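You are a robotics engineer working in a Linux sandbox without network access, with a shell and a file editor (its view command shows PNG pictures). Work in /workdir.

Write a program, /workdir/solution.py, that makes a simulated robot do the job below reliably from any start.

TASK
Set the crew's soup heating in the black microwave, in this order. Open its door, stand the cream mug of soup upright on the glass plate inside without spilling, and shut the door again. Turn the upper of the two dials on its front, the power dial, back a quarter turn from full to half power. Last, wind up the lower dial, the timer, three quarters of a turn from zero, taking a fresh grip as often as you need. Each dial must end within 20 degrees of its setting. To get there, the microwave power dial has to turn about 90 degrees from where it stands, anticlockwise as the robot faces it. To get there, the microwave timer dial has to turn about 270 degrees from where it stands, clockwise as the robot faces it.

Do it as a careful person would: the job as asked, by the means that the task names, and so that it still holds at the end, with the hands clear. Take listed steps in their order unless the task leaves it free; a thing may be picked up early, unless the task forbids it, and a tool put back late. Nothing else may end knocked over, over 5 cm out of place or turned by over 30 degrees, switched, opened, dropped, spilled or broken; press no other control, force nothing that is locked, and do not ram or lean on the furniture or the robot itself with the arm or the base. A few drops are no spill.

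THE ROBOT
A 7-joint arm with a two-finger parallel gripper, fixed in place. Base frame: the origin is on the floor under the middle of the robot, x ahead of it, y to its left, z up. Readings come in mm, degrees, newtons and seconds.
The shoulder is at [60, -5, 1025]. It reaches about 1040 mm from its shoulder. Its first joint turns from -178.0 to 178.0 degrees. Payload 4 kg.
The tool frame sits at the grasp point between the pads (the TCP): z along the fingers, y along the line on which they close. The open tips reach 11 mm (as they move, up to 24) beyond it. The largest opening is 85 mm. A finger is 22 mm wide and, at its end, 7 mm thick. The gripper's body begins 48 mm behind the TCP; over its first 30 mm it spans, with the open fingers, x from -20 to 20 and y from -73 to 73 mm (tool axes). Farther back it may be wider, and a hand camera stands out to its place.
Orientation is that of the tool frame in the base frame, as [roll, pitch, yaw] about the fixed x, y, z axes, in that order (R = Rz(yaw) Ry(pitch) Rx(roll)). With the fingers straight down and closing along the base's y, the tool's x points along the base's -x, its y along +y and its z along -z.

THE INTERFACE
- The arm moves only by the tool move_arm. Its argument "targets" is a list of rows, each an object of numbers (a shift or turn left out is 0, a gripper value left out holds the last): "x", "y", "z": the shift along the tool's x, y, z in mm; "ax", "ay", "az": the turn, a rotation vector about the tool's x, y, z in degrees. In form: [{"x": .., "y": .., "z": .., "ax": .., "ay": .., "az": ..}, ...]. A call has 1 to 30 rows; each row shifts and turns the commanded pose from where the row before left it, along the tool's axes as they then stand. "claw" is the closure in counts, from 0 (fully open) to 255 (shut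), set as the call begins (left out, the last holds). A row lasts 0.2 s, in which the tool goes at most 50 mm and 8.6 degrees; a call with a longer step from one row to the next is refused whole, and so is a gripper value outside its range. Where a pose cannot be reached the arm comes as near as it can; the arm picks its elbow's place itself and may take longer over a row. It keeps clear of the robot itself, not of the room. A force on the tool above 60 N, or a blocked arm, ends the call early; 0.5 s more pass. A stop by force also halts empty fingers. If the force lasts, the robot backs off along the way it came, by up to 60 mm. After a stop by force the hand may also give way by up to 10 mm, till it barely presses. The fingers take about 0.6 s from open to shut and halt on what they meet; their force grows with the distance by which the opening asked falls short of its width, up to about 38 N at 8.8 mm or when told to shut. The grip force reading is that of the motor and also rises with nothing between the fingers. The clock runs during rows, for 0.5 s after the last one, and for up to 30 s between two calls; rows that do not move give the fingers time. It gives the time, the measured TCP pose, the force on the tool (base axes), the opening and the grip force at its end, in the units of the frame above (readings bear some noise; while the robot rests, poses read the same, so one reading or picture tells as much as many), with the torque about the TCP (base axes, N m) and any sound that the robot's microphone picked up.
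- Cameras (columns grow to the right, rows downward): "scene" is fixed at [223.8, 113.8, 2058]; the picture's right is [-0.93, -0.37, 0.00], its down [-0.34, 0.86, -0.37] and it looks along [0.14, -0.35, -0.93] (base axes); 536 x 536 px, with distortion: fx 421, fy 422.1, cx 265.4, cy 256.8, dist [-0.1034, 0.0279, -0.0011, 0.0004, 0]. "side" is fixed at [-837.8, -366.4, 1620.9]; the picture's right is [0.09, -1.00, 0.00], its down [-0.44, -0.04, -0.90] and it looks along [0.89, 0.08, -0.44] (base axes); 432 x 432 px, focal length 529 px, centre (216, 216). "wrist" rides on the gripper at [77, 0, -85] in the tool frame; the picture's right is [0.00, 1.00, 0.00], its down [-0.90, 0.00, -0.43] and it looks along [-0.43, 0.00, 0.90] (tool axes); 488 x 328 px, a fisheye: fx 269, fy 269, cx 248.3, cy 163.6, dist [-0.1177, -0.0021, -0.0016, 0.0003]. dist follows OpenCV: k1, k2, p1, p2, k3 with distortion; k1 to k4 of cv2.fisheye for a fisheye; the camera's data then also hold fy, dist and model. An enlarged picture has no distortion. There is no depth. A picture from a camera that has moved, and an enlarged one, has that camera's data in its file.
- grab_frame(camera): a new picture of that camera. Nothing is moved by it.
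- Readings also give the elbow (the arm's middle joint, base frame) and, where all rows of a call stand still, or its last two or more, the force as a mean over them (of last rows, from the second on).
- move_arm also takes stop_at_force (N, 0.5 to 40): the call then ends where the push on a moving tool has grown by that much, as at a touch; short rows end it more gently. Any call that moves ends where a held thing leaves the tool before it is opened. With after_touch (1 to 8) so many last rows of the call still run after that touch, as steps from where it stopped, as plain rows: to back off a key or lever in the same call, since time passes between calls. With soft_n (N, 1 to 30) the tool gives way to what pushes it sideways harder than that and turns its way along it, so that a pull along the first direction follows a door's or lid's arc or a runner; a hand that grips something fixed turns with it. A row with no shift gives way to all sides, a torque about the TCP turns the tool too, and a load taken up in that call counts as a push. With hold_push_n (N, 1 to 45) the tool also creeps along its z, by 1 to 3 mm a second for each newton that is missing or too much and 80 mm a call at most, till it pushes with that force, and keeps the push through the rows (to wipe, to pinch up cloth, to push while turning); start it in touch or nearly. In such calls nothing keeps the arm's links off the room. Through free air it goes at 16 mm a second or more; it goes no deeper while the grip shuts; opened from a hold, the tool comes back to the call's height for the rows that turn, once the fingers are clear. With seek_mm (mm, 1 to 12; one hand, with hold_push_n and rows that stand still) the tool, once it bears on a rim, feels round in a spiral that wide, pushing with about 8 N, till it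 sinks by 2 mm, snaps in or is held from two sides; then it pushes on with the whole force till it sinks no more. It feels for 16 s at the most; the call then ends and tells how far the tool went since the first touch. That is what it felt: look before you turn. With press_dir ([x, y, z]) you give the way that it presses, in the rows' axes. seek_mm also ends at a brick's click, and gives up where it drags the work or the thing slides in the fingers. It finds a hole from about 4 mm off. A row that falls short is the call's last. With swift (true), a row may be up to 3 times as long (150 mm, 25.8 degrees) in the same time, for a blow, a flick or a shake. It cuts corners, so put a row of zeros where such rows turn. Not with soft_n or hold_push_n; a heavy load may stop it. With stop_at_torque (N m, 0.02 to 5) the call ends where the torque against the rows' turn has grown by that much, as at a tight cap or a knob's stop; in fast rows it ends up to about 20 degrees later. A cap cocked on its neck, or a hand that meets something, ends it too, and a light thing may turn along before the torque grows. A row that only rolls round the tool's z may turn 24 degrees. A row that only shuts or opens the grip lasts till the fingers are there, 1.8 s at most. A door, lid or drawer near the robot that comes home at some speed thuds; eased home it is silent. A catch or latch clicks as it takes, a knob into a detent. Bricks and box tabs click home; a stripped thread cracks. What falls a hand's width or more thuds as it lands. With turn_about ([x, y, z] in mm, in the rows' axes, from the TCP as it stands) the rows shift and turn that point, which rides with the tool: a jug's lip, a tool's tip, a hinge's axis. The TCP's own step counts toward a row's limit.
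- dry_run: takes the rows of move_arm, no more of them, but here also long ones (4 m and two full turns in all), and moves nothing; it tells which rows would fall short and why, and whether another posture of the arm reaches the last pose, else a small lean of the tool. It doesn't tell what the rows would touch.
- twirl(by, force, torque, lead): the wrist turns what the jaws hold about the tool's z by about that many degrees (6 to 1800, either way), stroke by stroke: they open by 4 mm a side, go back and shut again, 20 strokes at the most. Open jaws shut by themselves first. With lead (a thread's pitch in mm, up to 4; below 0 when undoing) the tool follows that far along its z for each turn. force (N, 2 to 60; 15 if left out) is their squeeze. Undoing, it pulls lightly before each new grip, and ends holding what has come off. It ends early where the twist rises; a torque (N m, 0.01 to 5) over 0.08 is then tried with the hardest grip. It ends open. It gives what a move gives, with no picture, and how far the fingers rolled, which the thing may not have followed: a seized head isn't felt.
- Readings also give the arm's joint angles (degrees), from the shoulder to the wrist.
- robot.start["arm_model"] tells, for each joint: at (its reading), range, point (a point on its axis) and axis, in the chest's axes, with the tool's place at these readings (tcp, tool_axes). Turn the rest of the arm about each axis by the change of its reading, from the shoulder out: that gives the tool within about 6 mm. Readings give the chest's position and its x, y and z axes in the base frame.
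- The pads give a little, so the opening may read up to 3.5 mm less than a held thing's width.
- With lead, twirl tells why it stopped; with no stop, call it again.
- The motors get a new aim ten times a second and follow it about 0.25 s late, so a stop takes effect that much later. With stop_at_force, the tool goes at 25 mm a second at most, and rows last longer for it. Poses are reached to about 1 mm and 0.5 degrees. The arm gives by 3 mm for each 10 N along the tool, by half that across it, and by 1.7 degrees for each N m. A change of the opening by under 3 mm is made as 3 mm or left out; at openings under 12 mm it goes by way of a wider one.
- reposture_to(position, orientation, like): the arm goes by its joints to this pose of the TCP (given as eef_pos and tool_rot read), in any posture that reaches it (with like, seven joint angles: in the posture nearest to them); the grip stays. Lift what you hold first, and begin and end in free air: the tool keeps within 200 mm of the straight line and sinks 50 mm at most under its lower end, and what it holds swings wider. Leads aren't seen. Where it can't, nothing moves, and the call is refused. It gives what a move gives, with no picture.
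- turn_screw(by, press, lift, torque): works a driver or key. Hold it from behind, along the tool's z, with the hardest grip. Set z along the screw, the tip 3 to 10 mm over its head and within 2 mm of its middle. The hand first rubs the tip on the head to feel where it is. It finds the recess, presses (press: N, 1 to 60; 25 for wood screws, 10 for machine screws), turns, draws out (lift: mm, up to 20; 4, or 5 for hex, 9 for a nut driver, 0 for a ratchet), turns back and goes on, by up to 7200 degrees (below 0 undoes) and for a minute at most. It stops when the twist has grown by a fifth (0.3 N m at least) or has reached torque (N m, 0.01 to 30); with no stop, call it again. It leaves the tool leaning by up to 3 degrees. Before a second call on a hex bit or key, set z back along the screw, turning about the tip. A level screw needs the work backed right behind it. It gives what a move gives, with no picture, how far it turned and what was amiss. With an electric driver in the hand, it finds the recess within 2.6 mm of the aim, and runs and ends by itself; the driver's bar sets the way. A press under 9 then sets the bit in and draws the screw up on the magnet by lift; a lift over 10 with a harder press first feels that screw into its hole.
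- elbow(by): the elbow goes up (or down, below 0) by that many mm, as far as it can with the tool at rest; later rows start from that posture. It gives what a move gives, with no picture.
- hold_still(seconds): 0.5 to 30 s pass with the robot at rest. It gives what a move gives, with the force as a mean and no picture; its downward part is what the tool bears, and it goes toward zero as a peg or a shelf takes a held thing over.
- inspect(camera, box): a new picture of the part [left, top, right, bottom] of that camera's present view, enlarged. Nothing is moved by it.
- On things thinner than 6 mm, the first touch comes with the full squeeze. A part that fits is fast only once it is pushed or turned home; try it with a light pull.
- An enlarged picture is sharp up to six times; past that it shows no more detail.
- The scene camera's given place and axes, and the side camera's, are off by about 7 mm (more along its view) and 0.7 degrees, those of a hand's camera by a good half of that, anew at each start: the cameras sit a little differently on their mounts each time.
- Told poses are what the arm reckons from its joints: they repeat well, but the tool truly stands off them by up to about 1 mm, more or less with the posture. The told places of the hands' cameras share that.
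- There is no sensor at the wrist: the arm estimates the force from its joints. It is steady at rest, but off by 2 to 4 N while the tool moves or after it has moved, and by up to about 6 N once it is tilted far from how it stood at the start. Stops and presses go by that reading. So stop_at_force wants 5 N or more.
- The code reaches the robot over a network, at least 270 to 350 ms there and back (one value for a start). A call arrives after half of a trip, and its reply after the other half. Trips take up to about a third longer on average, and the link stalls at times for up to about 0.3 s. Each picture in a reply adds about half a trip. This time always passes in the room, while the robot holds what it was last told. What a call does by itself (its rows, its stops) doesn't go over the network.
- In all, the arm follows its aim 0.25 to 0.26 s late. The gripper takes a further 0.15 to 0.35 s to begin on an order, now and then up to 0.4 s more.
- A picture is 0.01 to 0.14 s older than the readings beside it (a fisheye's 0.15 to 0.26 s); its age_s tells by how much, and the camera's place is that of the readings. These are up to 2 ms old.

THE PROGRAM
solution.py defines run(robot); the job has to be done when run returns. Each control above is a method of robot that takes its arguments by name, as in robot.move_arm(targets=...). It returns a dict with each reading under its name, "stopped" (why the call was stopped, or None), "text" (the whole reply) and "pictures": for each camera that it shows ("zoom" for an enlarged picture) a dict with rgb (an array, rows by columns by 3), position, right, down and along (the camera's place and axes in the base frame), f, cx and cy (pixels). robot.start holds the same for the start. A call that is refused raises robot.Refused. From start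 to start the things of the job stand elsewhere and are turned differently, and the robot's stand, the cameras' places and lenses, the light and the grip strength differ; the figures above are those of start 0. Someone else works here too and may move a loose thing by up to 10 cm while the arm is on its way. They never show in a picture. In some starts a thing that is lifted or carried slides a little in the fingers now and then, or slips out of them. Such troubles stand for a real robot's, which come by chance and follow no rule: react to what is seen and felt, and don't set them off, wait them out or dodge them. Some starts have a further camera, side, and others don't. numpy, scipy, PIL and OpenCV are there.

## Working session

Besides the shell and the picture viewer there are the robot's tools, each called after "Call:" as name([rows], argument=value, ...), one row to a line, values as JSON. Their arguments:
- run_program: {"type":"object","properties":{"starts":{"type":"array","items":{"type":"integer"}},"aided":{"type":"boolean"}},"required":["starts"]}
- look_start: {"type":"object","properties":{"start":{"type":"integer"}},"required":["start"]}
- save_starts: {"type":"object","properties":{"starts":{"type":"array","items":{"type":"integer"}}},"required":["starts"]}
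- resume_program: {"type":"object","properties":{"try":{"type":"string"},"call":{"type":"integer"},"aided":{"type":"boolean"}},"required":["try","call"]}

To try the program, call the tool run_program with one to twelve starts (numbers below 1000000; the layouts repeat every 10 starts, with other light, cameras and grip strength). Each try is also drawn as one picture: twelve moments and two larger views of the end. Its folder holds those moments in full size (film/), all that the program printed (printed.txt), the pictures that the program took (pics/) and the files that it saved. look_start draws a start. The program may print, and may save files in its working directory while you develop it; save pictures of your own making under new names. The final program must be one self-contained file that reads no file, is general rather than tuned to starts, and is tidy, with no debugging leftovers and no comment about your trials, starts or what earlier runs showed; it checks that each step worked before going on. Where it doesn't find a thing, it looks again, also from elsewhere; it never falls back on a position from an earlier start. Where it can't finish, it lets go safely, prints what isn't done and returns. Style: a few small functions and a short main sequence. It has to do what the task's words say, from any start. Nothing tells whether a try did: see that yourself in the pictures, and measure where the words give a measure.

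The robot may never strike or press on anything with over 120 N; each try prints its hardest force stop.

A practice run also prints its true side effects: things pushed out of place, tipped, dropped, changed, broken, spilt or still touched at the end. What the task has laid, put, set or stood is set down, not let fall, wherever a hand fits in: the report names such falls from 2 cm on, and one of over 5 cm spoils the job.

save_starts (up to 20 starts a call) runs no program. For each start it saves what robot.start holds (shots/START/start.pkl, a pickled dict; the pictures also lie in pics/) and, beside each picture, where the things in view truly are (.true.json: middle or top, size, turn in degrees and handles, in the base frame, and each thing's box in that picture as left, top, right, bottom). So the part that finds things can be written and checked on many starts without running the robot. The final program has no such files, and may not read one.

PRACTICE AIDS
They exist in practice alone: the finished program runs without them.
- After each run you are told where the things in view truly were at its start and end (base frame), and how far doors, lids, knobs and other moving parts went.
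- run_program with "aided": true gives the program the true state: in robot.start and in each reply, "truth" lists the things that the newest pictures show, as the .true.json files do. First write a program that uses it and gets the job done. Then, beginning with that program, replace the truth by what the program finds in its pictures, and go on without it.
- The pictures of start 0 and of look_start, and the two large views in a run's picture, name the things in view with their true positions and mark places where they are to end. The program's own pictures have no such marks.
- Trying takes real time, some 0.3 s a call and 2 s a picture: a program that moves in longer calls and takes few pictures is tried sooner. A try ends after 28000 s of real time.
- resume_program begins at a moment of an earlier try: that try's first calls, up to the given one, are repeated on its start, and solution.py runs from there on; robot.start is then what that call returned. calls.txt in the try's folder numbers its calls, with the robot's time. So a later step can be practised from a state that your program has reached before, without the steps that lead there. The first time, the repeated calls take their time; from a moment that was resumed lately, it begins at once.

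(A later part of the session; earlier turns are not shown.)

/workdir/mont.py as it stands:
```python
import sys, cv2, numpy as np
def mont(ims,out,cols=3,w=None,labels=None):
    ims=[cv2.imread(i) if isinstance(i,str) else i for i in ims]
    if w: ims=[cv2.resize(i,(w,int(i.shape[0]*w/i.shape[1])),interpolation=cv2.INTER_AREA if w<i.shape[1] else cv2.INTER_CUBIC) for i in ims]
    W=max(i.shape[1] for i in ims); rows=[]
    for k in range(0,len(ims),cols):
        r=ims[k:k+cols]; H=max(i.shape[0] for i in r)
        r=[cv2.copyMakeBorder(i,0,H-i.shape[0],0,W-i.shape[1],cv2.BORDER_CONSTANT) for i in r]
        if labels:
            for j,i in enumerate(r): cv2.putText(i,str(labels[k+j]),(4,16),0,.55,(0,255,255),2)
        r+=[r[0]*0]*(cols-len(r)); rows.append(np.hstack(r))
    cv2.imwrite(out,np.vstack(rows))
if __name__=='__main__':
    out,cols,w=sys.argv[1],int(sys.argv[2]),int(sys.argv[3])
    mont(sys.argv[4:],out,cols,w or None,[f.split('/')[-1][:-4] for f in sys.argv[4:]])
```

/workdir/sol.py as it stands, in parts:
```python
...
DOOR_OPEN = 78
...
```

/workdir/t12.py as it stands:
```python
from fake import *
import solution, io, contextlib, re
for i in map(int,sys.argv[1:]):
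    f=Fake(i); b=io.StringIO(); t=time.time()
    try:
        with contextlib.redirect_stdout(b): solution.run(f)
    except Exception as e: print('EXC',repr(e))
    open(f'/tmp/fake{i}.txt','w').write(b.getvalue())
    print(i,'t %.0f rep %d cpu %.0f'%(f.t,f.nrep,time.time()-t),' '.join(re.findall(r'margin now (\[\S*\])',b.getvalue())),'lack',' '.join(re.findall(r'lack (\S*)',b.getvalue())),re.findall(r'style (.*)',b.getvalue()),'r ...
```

View /workdir/runs/007_start0/film.png

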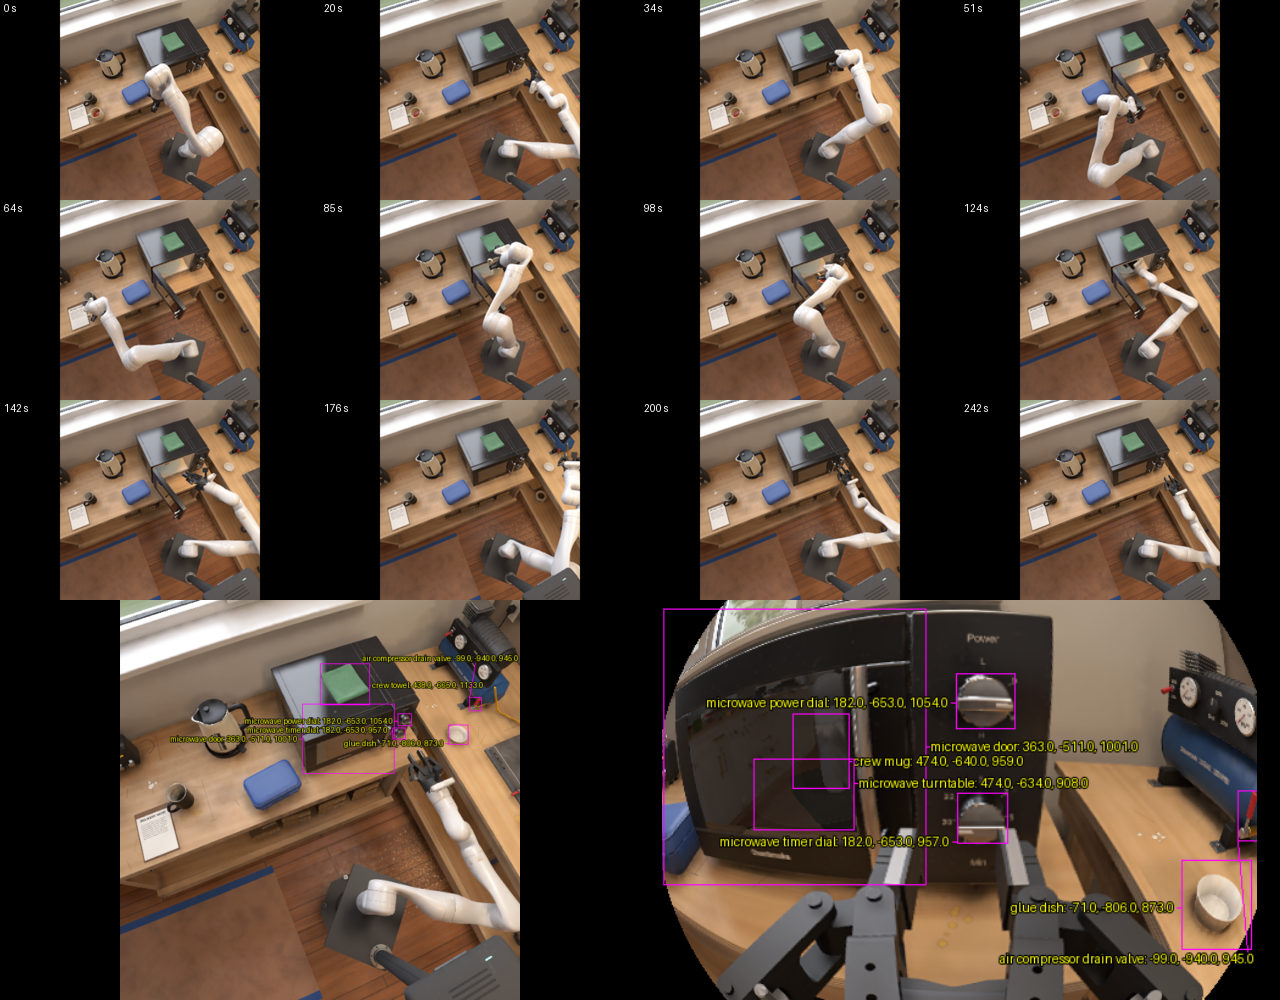

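```bash
cd /workdir
cp sol.py sol_v1.py; cp solution.py dev_aided.py; grep -vE "repo|way|route|margin" runs/007_start0/printed.txt | sed -E 's/q \[[^]]*\]//' | cut -c1-190 | head -75
```

```text
  1 move t1 {'targets': 1, 'claw': 0} [-251.7   64.1  355.6]  F [-0.2  0.2  0. ] M [-0.03, -0.04, 0.0] op 85.1 ['mean force: [0.02, -0.02, -0.02]']
 16 move t31 {'targets': 1, 'claw': 135} [-139.2 -401.9  251.7]  F [ 1.5 -0.7 -0.5] M [0.18, 0.07, -0.1] op 39.5 ['mean force: [1.41, -0.75, -0.65]']
 18 move t38 {'targets': 14, 'stop_at_force': 12} [ -38.2 -316.8  190.2]  F [-0.2 -0.3  0.6] M [-0.02, 0.01, 0.13] op 39.5 []
 19 move t40 {'targets': 1, 'claw': 255} [ -38.2 -316.5  190.5]  F [ 1.7 -1.   0.2] M [-0.18, 0.32, 0.26] op 12.0 ['mean force: [0.45, -0.96, 0.21]']
 20 move t46 {'targets': 28} [-317.5  -26.2  190. ]  F [-1.8  2.4 -3. ] M [0.06, 0.46, -0.15] op 12.0 []
door at [-317.5  -26.2  190. ]
 21 move t48 {'targets': 1, 'claw': 135} [-317.5  -25.7  190. ]  F [1.1 0.3 0.6] M [-0.02, 0.04, -0.1] op 39.5 ['mean force: [0.6, 0.55, 0.56]']
 22 move t50 {'targets': 3} [-311.2    0.5  252.4]  F [-1.3 -0.6  0.3] M [0.06, -0.11, -0.06] op 39.5 []
 23 move t52 {'targets': 1, 'claw': 0} [-311.6    0.4  252.9]  F [-0.9  0.   0.1] M [0.03, -0.09, -0.04] op 84.7 ['mean force: [-0.94, -0.05, -0.01]']
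mug [-59.2 488.9   0. ] 82.0 0
mug [-59.2 488.9   0. ] 82.0 0
style (np.float64(46.10584362166887), 65, -15)
 31 move t66 {'targets': 2} [-80.2 467.5 134.2]  F [-0.9 -2.3  1.8] M [0.2, 0.04, 0.24] op 84.7 []
 32 move t70 {'targets': 14, 'stop_at_force': 8} [-59.4 489.   71.8]  F [-0.1 -2.   1. ] M [0.13, 0.12, 0.22] op 84.7 []
met False
 33 move t72 {'targets': 1, 'claw': 255} [-59.5 489.   71.8]  F [-0.6 -1.6  2.2] M [0.18, 0.11, 0.06] op 79.2 ['mean force: [-0.68, -1.51, 2.07]']
held [-59.2 488.9   0. ] 0
 35 move t74 {'targets': 6} [-59.2 489.2 105.6]  F [ 1.6 -2.6 -4. ] M [0.3, 0.42, 0.04] op 79.2 []
held [-57.8 488.9  34. ] 0
 37 move t77 {'targets': 6} [-85.9 461.4 202.8]  F [ 1.3 -2.5 -4.5] M [0.5, 0.22, -0.06] op 78.8 []
 38 move t82 {'targets': 19} [-78.3 129.6 375.4]  F [ 1.  -1.7 -3.7] M [0.23, 0.3, 0.1] op 78.5 []
 39 move t85 {'targets': 14} [ -81.2 -140.1  376.7]  F [ 1.9 -1.3 -4. ] M [0.34, 0.34, -0.11] op 78.1 []
 40 move t88 {'targets': 7} [ -54.7 -229.5  300.5]  F [ 0.3 -1.1 -1.8] M [0.46, 0.17, 0.09] op 77.1 []
 41 move t90 {'targets': 10} [ -55.1 -230.7  105.9]  F [ 0.  -1.8 -4.4] M [0.17, 0.05, 0.25] op 77.5 []
held [ -55.4 -231.3   10. ] 4
 43 move t94 {'targets': 20, 'stop_at_force': 6} [ -54.7 -230.4   91.8]  F [ 1.3 -1.6 -2.6] M [0.26, 0.2, 0.08] op 77.5 ["stopped in row 10: the force on the tool changed by as much as was a
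met True
 44 move t95 {'targets': 1, 'claw': 0} [ -54.7 -230.3   92. ]  F [ 0.3 -1.4  0.9] M [0.23, 0.06, 0.1] op 85.1 ['mean force: [0.63, -1.14, 0.05]']
 45 move t98 {'targets': 11} [-100.1 -217.6  192. ]  F [-0.2 -2.8  0. ] M [0.66, -0.06, -0.03] op 85.1 []
mug [ -59. -232.    0.] 11.0 0
mug [ -59. -232.    0.] 11.0 0
 53 move t110 {'targets': 3} [-126.1 -249.8   60.6]  F [ 1.3 -2.3  1.3] M [0.29, 0.13, 0.4] op 85.1 []
 54 move t114 {'targets': 14, 'stop_at_force': 8} [ -58.8 -232.6   54.4]  F [ 0.4 -2.   0.4] M [0.14, 0.16, 0.24] op 85.1 []
met False
 55 move t116 {'targets': 1, 'claw': 255} [ -58.8 -232.1   54.5]  F [ 1.6 -0.9  0.5] M [0.13, 0.07, -0.03] op 77.1 ['mean force: [0.9, -1.57, 1.26]']
held [ -58.2 -231.6    0. ] 0
 57 move t119 {'targets': 7} [ -58.9 -232.3  123.2]  F [ 2.1 -2.7 -3.8] M [0.15, 0.05, 0.25] op 76.8 []
held [ -60.1 -231.9   62. ] 0
 59 move t124 {'targets': 18} [ 165.3 -179.5  123. ]  F [ 2.6 -1.7 -2.5] M [0.13, 0.29, 0.11] op 76.8 []
held [ 163.4 -179.6   61. ] 1
 61 move t127 {'targets': 11, 'stop_at_force': 6} [ 165.  -179.5  113.3]  F [ 2.7 -1.7 -1.4] M [0.13, 0.16, 0.19] op 76.8 ["stopped in row 9: the force on the tool changed by as much as was 
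met True
 62 move t128 {'targets': 1, 'claw': 0} [ 165.  -179.5  113.6]  F [ 1.2 -0.4  1.1] M [0.15, 0.03, -0.01] op 85.1 ['mean force: [2.04, -0.64, 0.44]']
 63 move t131 {'targets': 10} [ 101.7 -196.6  107.3]  F [ 1.8 -2.   3.1] M [0.31, 0.44, 0.11] op 85.1 []
 64 move t134 {'targets': 9} [ -56.2 -239.1  111.3]  F [ 2.9 -1.2  0.1] M [0.03, 0.05, 0.06] op 85.1 []
held [ 163.4 -179.6   52. ] 0
 66 move t136 {'targets': 1, 'claw': 135} [ -55.9 -239.   111.4]  F [ 2.8 -1.6  0.1] M [0.03, 0.05, 0.11] op 40.5 ['mean force: [2.79, -1.51, 0.11]']
 70 move t155 {'targets': 13, 'stop_at_force': 12} [-318.1  -28.7  190. ]  F [1.  0.4 0.9] M [0.07, 0.22, 0.09] op 40.5 []
 71 move t157 {'targets': 1, 'claw': 255} [-317.8  -28.5  189.8]  F [ 0.7 -0.5  1.4] M [0.57, 0.11, 0.38] op 12.7 ['mean force: [0.92, 0.06, 1.08]']
 72 move t164 {'targets': 28} [ -44.6 -316.1  190. ]  F [-0.6 11.6 -0.9] M [0.02, 0.92, 0.18] op 12.3 []
door at [ -44.6 -316.1  190. ]
 73 move t166 {'targets': 9, 'stop_at_force': 20} [ -36.9 -317.1  189.8]  F [-1.5 11.  -1.6] M [-0.23, 0.74, 0.5] op 12.3 ['heard: click']
 74 move t169 {'targets': 1, 'claw': 135} [ -36.9 -317.1  189.8]  F [ 0.1 -0.9  1.1] M [0.15, -0.07, 0.12] op 40.1 ['mean force: [-0.12, -0.96, 0.84]']
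 75 move t170 {'targets': 3} [ -57.7 -309.4  253.2]  F [-0.6 -0.2 -0.2] M [0.04, -0.19, -0.02] op 40.1 []
 76 move t172 {'targets': 1, 'claw': 159} [ -57.7 -309.4  253.3]  F [-0.9 -0.1  0.1] M [0.05, -0.22, -0.01] op 31.9 ['mean force: [-0.76, -0.04, 0.0]']
dials [-0.0, 180.0, 0.0]
 80 move t183 {'targets': 10, 'stop_at_force': 8} [ -46.2 -401.1  194.8]  F [ 1.2 -2.5  1.3] M [0.13, 0.28, 0.33] op 31.9 []
met False
 81 move t184 {'targets': 1, 'claw': 255} [ -46.3 -401.8  194.6]  F [ 0.4 -1.9  1.4] M [0.08, 0.29, 0.12] op 8.7 ['mean force: [0.94, -2.08, 1.47]']
 82 move t187 {'targets': 9, 'stop_at_torque': 1.5} [ -46.4 -401.5  194.2]  F [ 0.5 -2.   3.2] M [0.36, 0.2, 0.1] op 8.7 ['heard: click']
 83 move t188 {'targets': 1, 'claw': 159} [ -46.  -401.   195.4]  F [ 2.8 -1.8  1.2] M [0.2, 0.13, -0.02] op 31.5 ['mean force: [1.62, -1.55, 0.66]']
 84 move t190 {'targets': 2} [ -90.8 -400.8  195.5]  F [1.  0.7 1.7] M [0.08, 0.13, -0.04] op 31.5 []
dials [-0.0, 90.5, 0.0]
 86 move t191 {'targets': 1, 'claw': 159} [ -90.6 -401.1  195.2]  F [ 1.6 -0.1  1.9] M [0.11, 0.14, 0.0] op 31.5 ['mean force: [1.55, -0.2, 1.99]']
dials [-0.0, 90.5, 0.0]
 89 move t200 {'targets': 10, 'stop_at_force': 8} [ -46.3 -400.9   97.3]  F [1.2 1.5 1.8] M [0.31, 0.3, -0.2] op 31.5 []
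met False
 90 move t201 {'targets': 1, 'claw': 255} [ -46.3 -401.7   97.4]  F [-1.  -1.   2.9] M [0.61, 0.3, -0.05] op 8.7 ['mean force: [0.11, -0.08, 2.23]']
 91 move t204 {'targets': 9, 'stop_at_torque': 1.5} [ -46.3 -401.8   97.2]  F [-0.4 -2.2  2. ] M [0.42, 0.45, 0.2] op 8.7 []
 92 move t206 {'targets': 1, 'claw': 159} [ -45.9 -400.7   97.1]  F [ 1.  -0.6  1.2] M [0.32, 0.19, 0.05] op 31.5 ['mean force: [0.76, -1.3, 1.42]']
 93 move t207 {'targets': 2} [ -91.4 -400.6   97. ]  F [ 1.2 -1.4  2.8] M [0.5, 0.22, 0.07] op 31.5 []
dials [-0.0, 90.5, 89.4]
 95 move t208 {'targets': 1, 'claw': 159} [ -91.1 -401.3   97.2]  F [ 2.3 -0.4  1.9] M [0.43, 0.15, -0.16] op 31.5 ['mean force: [2.26, -0.58, 1.91]']
dials [-0.0, 90.5, 84.3]
100 move t228 {'targets': 10, 'stop_at_force': 8} [ -45.5 -400.9   96.9]  F [ 2.6 -1.3  1.5] M [0.17, 0.34, -0.11] op 31.5 []
```

```bash
cd /workdir && grep -vE "repo|way|route|margin" runs/007_start2/printed.txt | sed -E 's/q \[[^]]*\]//' | cut -c1-150 | sed -n 3,58p; ls runs/007_start0/pics/*.png | tr '\n' ' '; python3 - <<'E'
import pickle
for r in('007_start0','007_start2'):
    s,L=pickle.load(open(f'runs/{r}/log.pkl','rb'))
    print([(x['t'],x['opening'],x['finger_force']) for n,k,x in L if 'opening' in x and 70<x['opening']<82])
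E
cd runs/007_start0/pics; python3 ../../../mont.py ../../../v/a.png 4 400 $(ls *.png | sed -n 12,31p)
```

```text
 18 move t46 {'targets': 14, 'stop_at_force': 12} [ -37.1 -316.9  188.6]  F [1.3 1.4 2.3] M [-0.11, 0.23, -0.04] op 40.9 []
 19 move t47 {'targets': 1, 'claw': 255} [ -37.3 -316.6  189. ]  F [1.  3.2 1.5] M [-0.41, 0.09, -0.01] op 12.0 ['mean force: [1.23, 2.19, 2.01]']
 20 move t54 {'targets': 28} [-317.4  -28.4  189. ]  F [ 4.7  0.4 -4.5] M [-0.6, 0.47, -0.31] op 12.0 []
door at [-317.4  -28.4  189. ]
 21 move t56 {'targets': 1, 'claw': 135} [-317.4  -28.4  189.1]  F [ 1.6 -0.2 -0.9] M [-0.07, 0.04, -0.36] op 40.9 ['mean force: [1.77, -0.03, -1.26]'
 22 move t57 {'targets': 3} [-313.9   -1.9  250.1]  F [ 1.1 -0.4 -1.2] M [-0.04, 0.24, -0.24] op 40.9 []
 23 move t59 {'targets': 1, 'claw': 0} [-313.9   -1.9  250.1]  F [ 1.  -0.2 -0.8] M [-0.05, 0.28, -0.26] op 85.1 ['mean force: [0.99, -0.16, -0.84]']
mug [225.2 426.    0. ] -9.0 0
mug [225.2 426.    0. ] -9.0 0
style (np.float64(15.29969101658008), 65, 15)
 35 move t88 {'targets': 2} [195.9 417.5 135.5]  F [ 0.5  2.  -0.1] M [-0.33, 0.03, -0.1] op 85.1 []
 36 move t92 {'targets': 15, 'stop_at_force': 8} [225.5 425.6  69.4]  F [2.1 1.7 0.5] M [-0.06, 0.2, -0.07] op 85.1 []
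met False
 37 move t94 {'targets': 1, 'claw': 255} [225.3 425.4  69.8]  F [2.3 2.1 0.7] M [-0.22, 0.26, 0.04] op 77.1 ['mean force: [1.86, 1.47, 0.71]']
held [225.2 425.    0. ] 0
 39 move t97 {'targets': 6} [225.4 425.8 106.3]  F [ 2.1  0.7 -5.3] M [0.02, 0.19, -0.18] op 77.1 []
held [225.2 426.   36. ] 0
 41 move t100 {'targets': 6} [188.  416.4 202.4]  F [ 1.6  1.2 -3.8] M [-0.04, 0.25, -0.16] op 77.1 []
 42 move t105 {'targets': 22} [-80.1 129.7 376.3]  F [ 2.5  1.8 -3.6] M [-0.09, 0.3, -0.25] op 77.1 []
 43 move t109 {'targets': 14} [ -78.3 -139.1  375.8]  F [ 2.   1.7 -4.4] M [-0.28, 0.21, -0.08] op 77.1 []
 44 move t111 {'targets': 7} [ -54.4 -230.2  301.8]  F [ 0.7  1.2 -3.2] M [-0.1, 0.12, -0.04] op 77.1 []
 45 move t114 {'targets': 10} [ -55.9 -230.3  105.5]  F [ 1.   0.4 -3.1] M [-0.06, 0.25, -0.04] op 77.1 []
held [ -56.8 -230.    36. ] 0
 47 move t120 {'targets': 20, 'stop_at_force': 6} [ -55.2 -230.2   69.7]  F [ 1.1  1.1 -0.9] M [-0.2, 0.22, -0.04] op 77.1 ["stopped in row 20: the fo
met True
 48 move t122 {'targets': 1, 'claw': 0} [ -55.1 -230.2   69.9]  F [1.  0.7 0.5] M [-0.19, 0.19, -0.12] op 85.1 ['mean force: [0.88, 1.08, -0.2]']
 49 move t125 {'targets': 11} [ -99.8 -241.8  170.3]  F [1.8 0.7 0.1] M [-0.09, 0.18, -0.15] op 85.1 []
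mug [ -55.7 -229.7    0. ] -10.0 0
mug [ -55.7 -229.7    0. ] -10.0 0
 57 move t138 {'targets': 3} [-122.5 -247.9   61.4]  F [0.4 1.7 0. ] M [0.05, -0.05, -0.13] op 85.1 []
 58 move t141 {'targets': 14, 'stop_at_force': 8} [ -55.  -229.7   54.3]  F [ 0.2  2.5 -1.6] M [0.01, -0.37, -0.26] op 85.1 []
met False
 59 move t143 {'targets': 1, 'claw': 255} [ -55.3 -230.2   54.5]  F [ 0.7  2.4 -1. ] M [0.06, -0.32, -0.33] op 76.8 ['mean force: [0.05, 1.78, -1.11]'
held [ -55.7 -229.7    0. ] 0
 61 move t146 {'targets': 7} [ -55.5 -229.2  123.5]  F [ 0.5  2.2 -7.7] M [0.06, -0.61, -0.24] op 76.8 []
held [ -55.7 -228.7   69. ] 0
 63 move t151 {'targets': 17} [ 164.6 -180.3  123.4]  F [-0.8  1.3 -4.6] M [-0.03, -0.23, -0.08] op 76.8 []
held [ 164.3 -179.7   69. ] 0
 65 move t155 {'targets': 11, 'stop_at_force': 6} [ 164.6 -180.1  106.7]  F [ 1.2  2.4 -3.6] M [0.14, -0.35, -0.17] op 76.8 ["stopped in row 11: the f
met True
 66 move t157 {'targets': 1, 'claw': 0} [ 164.6 -180.1  107. ]  F [ 1.2  2.4 -1.8] M [0.1, -0.32, -0.26] op 85.1 ['mean force: [1.16, 2.44, -2.32]']
 67 move t160 {'targets': 10} [ 102.9 -197.   106.8]  F [ 2.   1.6 -1.2] M [0.05, -0.28, -0.22] op 85.1 []
 68 move t162 {'targets': 9} [ -56.5 -239.6  113.7]  F [ 1.8  2.8 -1.3] M [0.1, -0.22, -0.11] op 85.1 []
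held [ 164.3 -179.7   52. ] 0
 70 move t165 {'targets': 1, 'claw': 135} [ -56.4 -239.2  113.5]  F [ 1.7  2.6 -1.2] M [0.09, -0.21, -0.09] op 40.1 ['mean force: [1.67, 2.64, -1.23]'
 76 move t185 {'targets': 14, 'stop_at_force': 12} [-318.4  -28.5  190.8]  F [1.4 0.8 0.6] M [-0.06, 0.18, -0.3] op 40.1 []
 77 move t187 {'targets': 1, 'claw': 255} [-317.5  -28.   191. ]  F [3.3 1.  0.5] M [-0.13, 0.36, -0.2] op 12.0 ['mean force: [2.36, 0.94, 0.53]']
 78 move t194 {'targets': 28} [ -41.5 -315.9  190.1]  F [-4.3  8.5 -0.3] M [-0.47, 0.38, 0.09] op 12.0 []
door at [ -41.5 -315.9  190.1]
 79 move t196 {'targets': 9, 'stop_at_force': 20} [ -37.7 -316.4  190. ]  F [-12.7  13.3  -0.6] M [-0.42, 0.63, 0.06] op 12.0 ['heard: click']
 80 move t199 {'targets': 1, 'claw': 135} [ -37.7 -316.4  190. ]  F [ 1.2  1.9 -0.1] M [-0.31, 0.11, -0.14] op 39.5 ['mean force: [1.04, 2.19, 0.11]']
 81 move t200 {'targets': 3} [ -57.3 -307.8  253. ]  F [1.5 0.7 0. ] M [-0.01, 0.2, -0.26] op 39.5 []
 82 move t202 {'targets': 1, 'claw': 159} [ -57.1 -307.9  252.3]  F [1.8 1.5 0.3] M [-0.11, 0.21, -0.32] op 31.5 ['mean force: [1.57, 1.48, 0.23]']
dials [0.0, 180.0, 0.0]
 89 move t223 {'targets': 9, 'stop_at_force': 8} [ -45.7 -401.5  194.9]  F [-0.4  1.2 -1.3] M [-0.05, -0.37, -0.19] op 31.5 []
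met False
runs/007_start0/pics/000_scene.png runs/007_start0/pics/000_side.png runs/007_start0/pics/000_wrist.png runs/007_start0/pics/005_wrist.png runs/007_start0/pics/006_zoom.png runs/007_start0/pics/009_wrist.png runs/007_start0/pics/010_zoom.png runs/007_start0/pics/013_wrist.png runs/007_start0/pics/014_zoom.png runs/007_start0/pics/018_wrist.png runs/007_start0/pics/019_zoom.png runs/007_start0/pics/035_wrist.png runs/007_start0/pics/036_zoom.png runs/007_start0/pics/039_wrist.png runs/007_start0/pics/040_zoom.png runs/007_start0/pics/045_zoom.png runs/007_start0/pics/047_zoom.png runs/007_start0/pics/056_zoom.png runs/007_start0/pics/061_wrist.png runs/007_start0/pics/062_zoom.png runs/007_start0/pics/067_wrist.png runs/007_start0/pics/068_zoom.png runs/007_start0/pics/073_zoom.png runs/007_start0/pics/075_zoom.png runs/007_start0/pics/078_zoom.png runs/007_start0/pics/084_zoom.png runs/007_start0/pics/102_zoom.png runs/007_start0/pics/109_zoom.png runs/007_start0/pics/112_zoom.png runs/007_start0/pics/119_zoom.png runs/007_start0/pics/125_zoom.png runs/007_start0/pics/132_zoom.png runs/007_start0/pics/134_wrist.png runs/007_start0/pics/135_zoom.png [(71.9, 79.2, 38.2), (74.5, 79.2, 37.8), (77.0, 78.8, 36.3), (81.7, 78.5, 34.8), (85.4, 78.1, 33.0), (87.6, 77.1, 31.4), (90.5, 77.5, 33.0), (93.9, 77.5, 32.9), (116.0, 77.1, 38.1), (118.8, 76.8, 36.6), (123.8, 76.8, 36.0), (126.8, 76.8, 35.5)]
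[(94.1, 77.1, 33.7), (96.9, 77.1, 34.0), (99.7, 77.1, 33.4), (105.0, 77.1, 33.5), (108.7, 77.1, 33.6), (111.2, 77.1, 33.3), (114.3, 77.1, 34.2), (120.2, 77.1, 33.4), (143.4, 76.8, 33.8), (146.3, 76.8, 33.9), (151.2, 76.8, 33.2), (155.2, 76.8, 34.2)]
```

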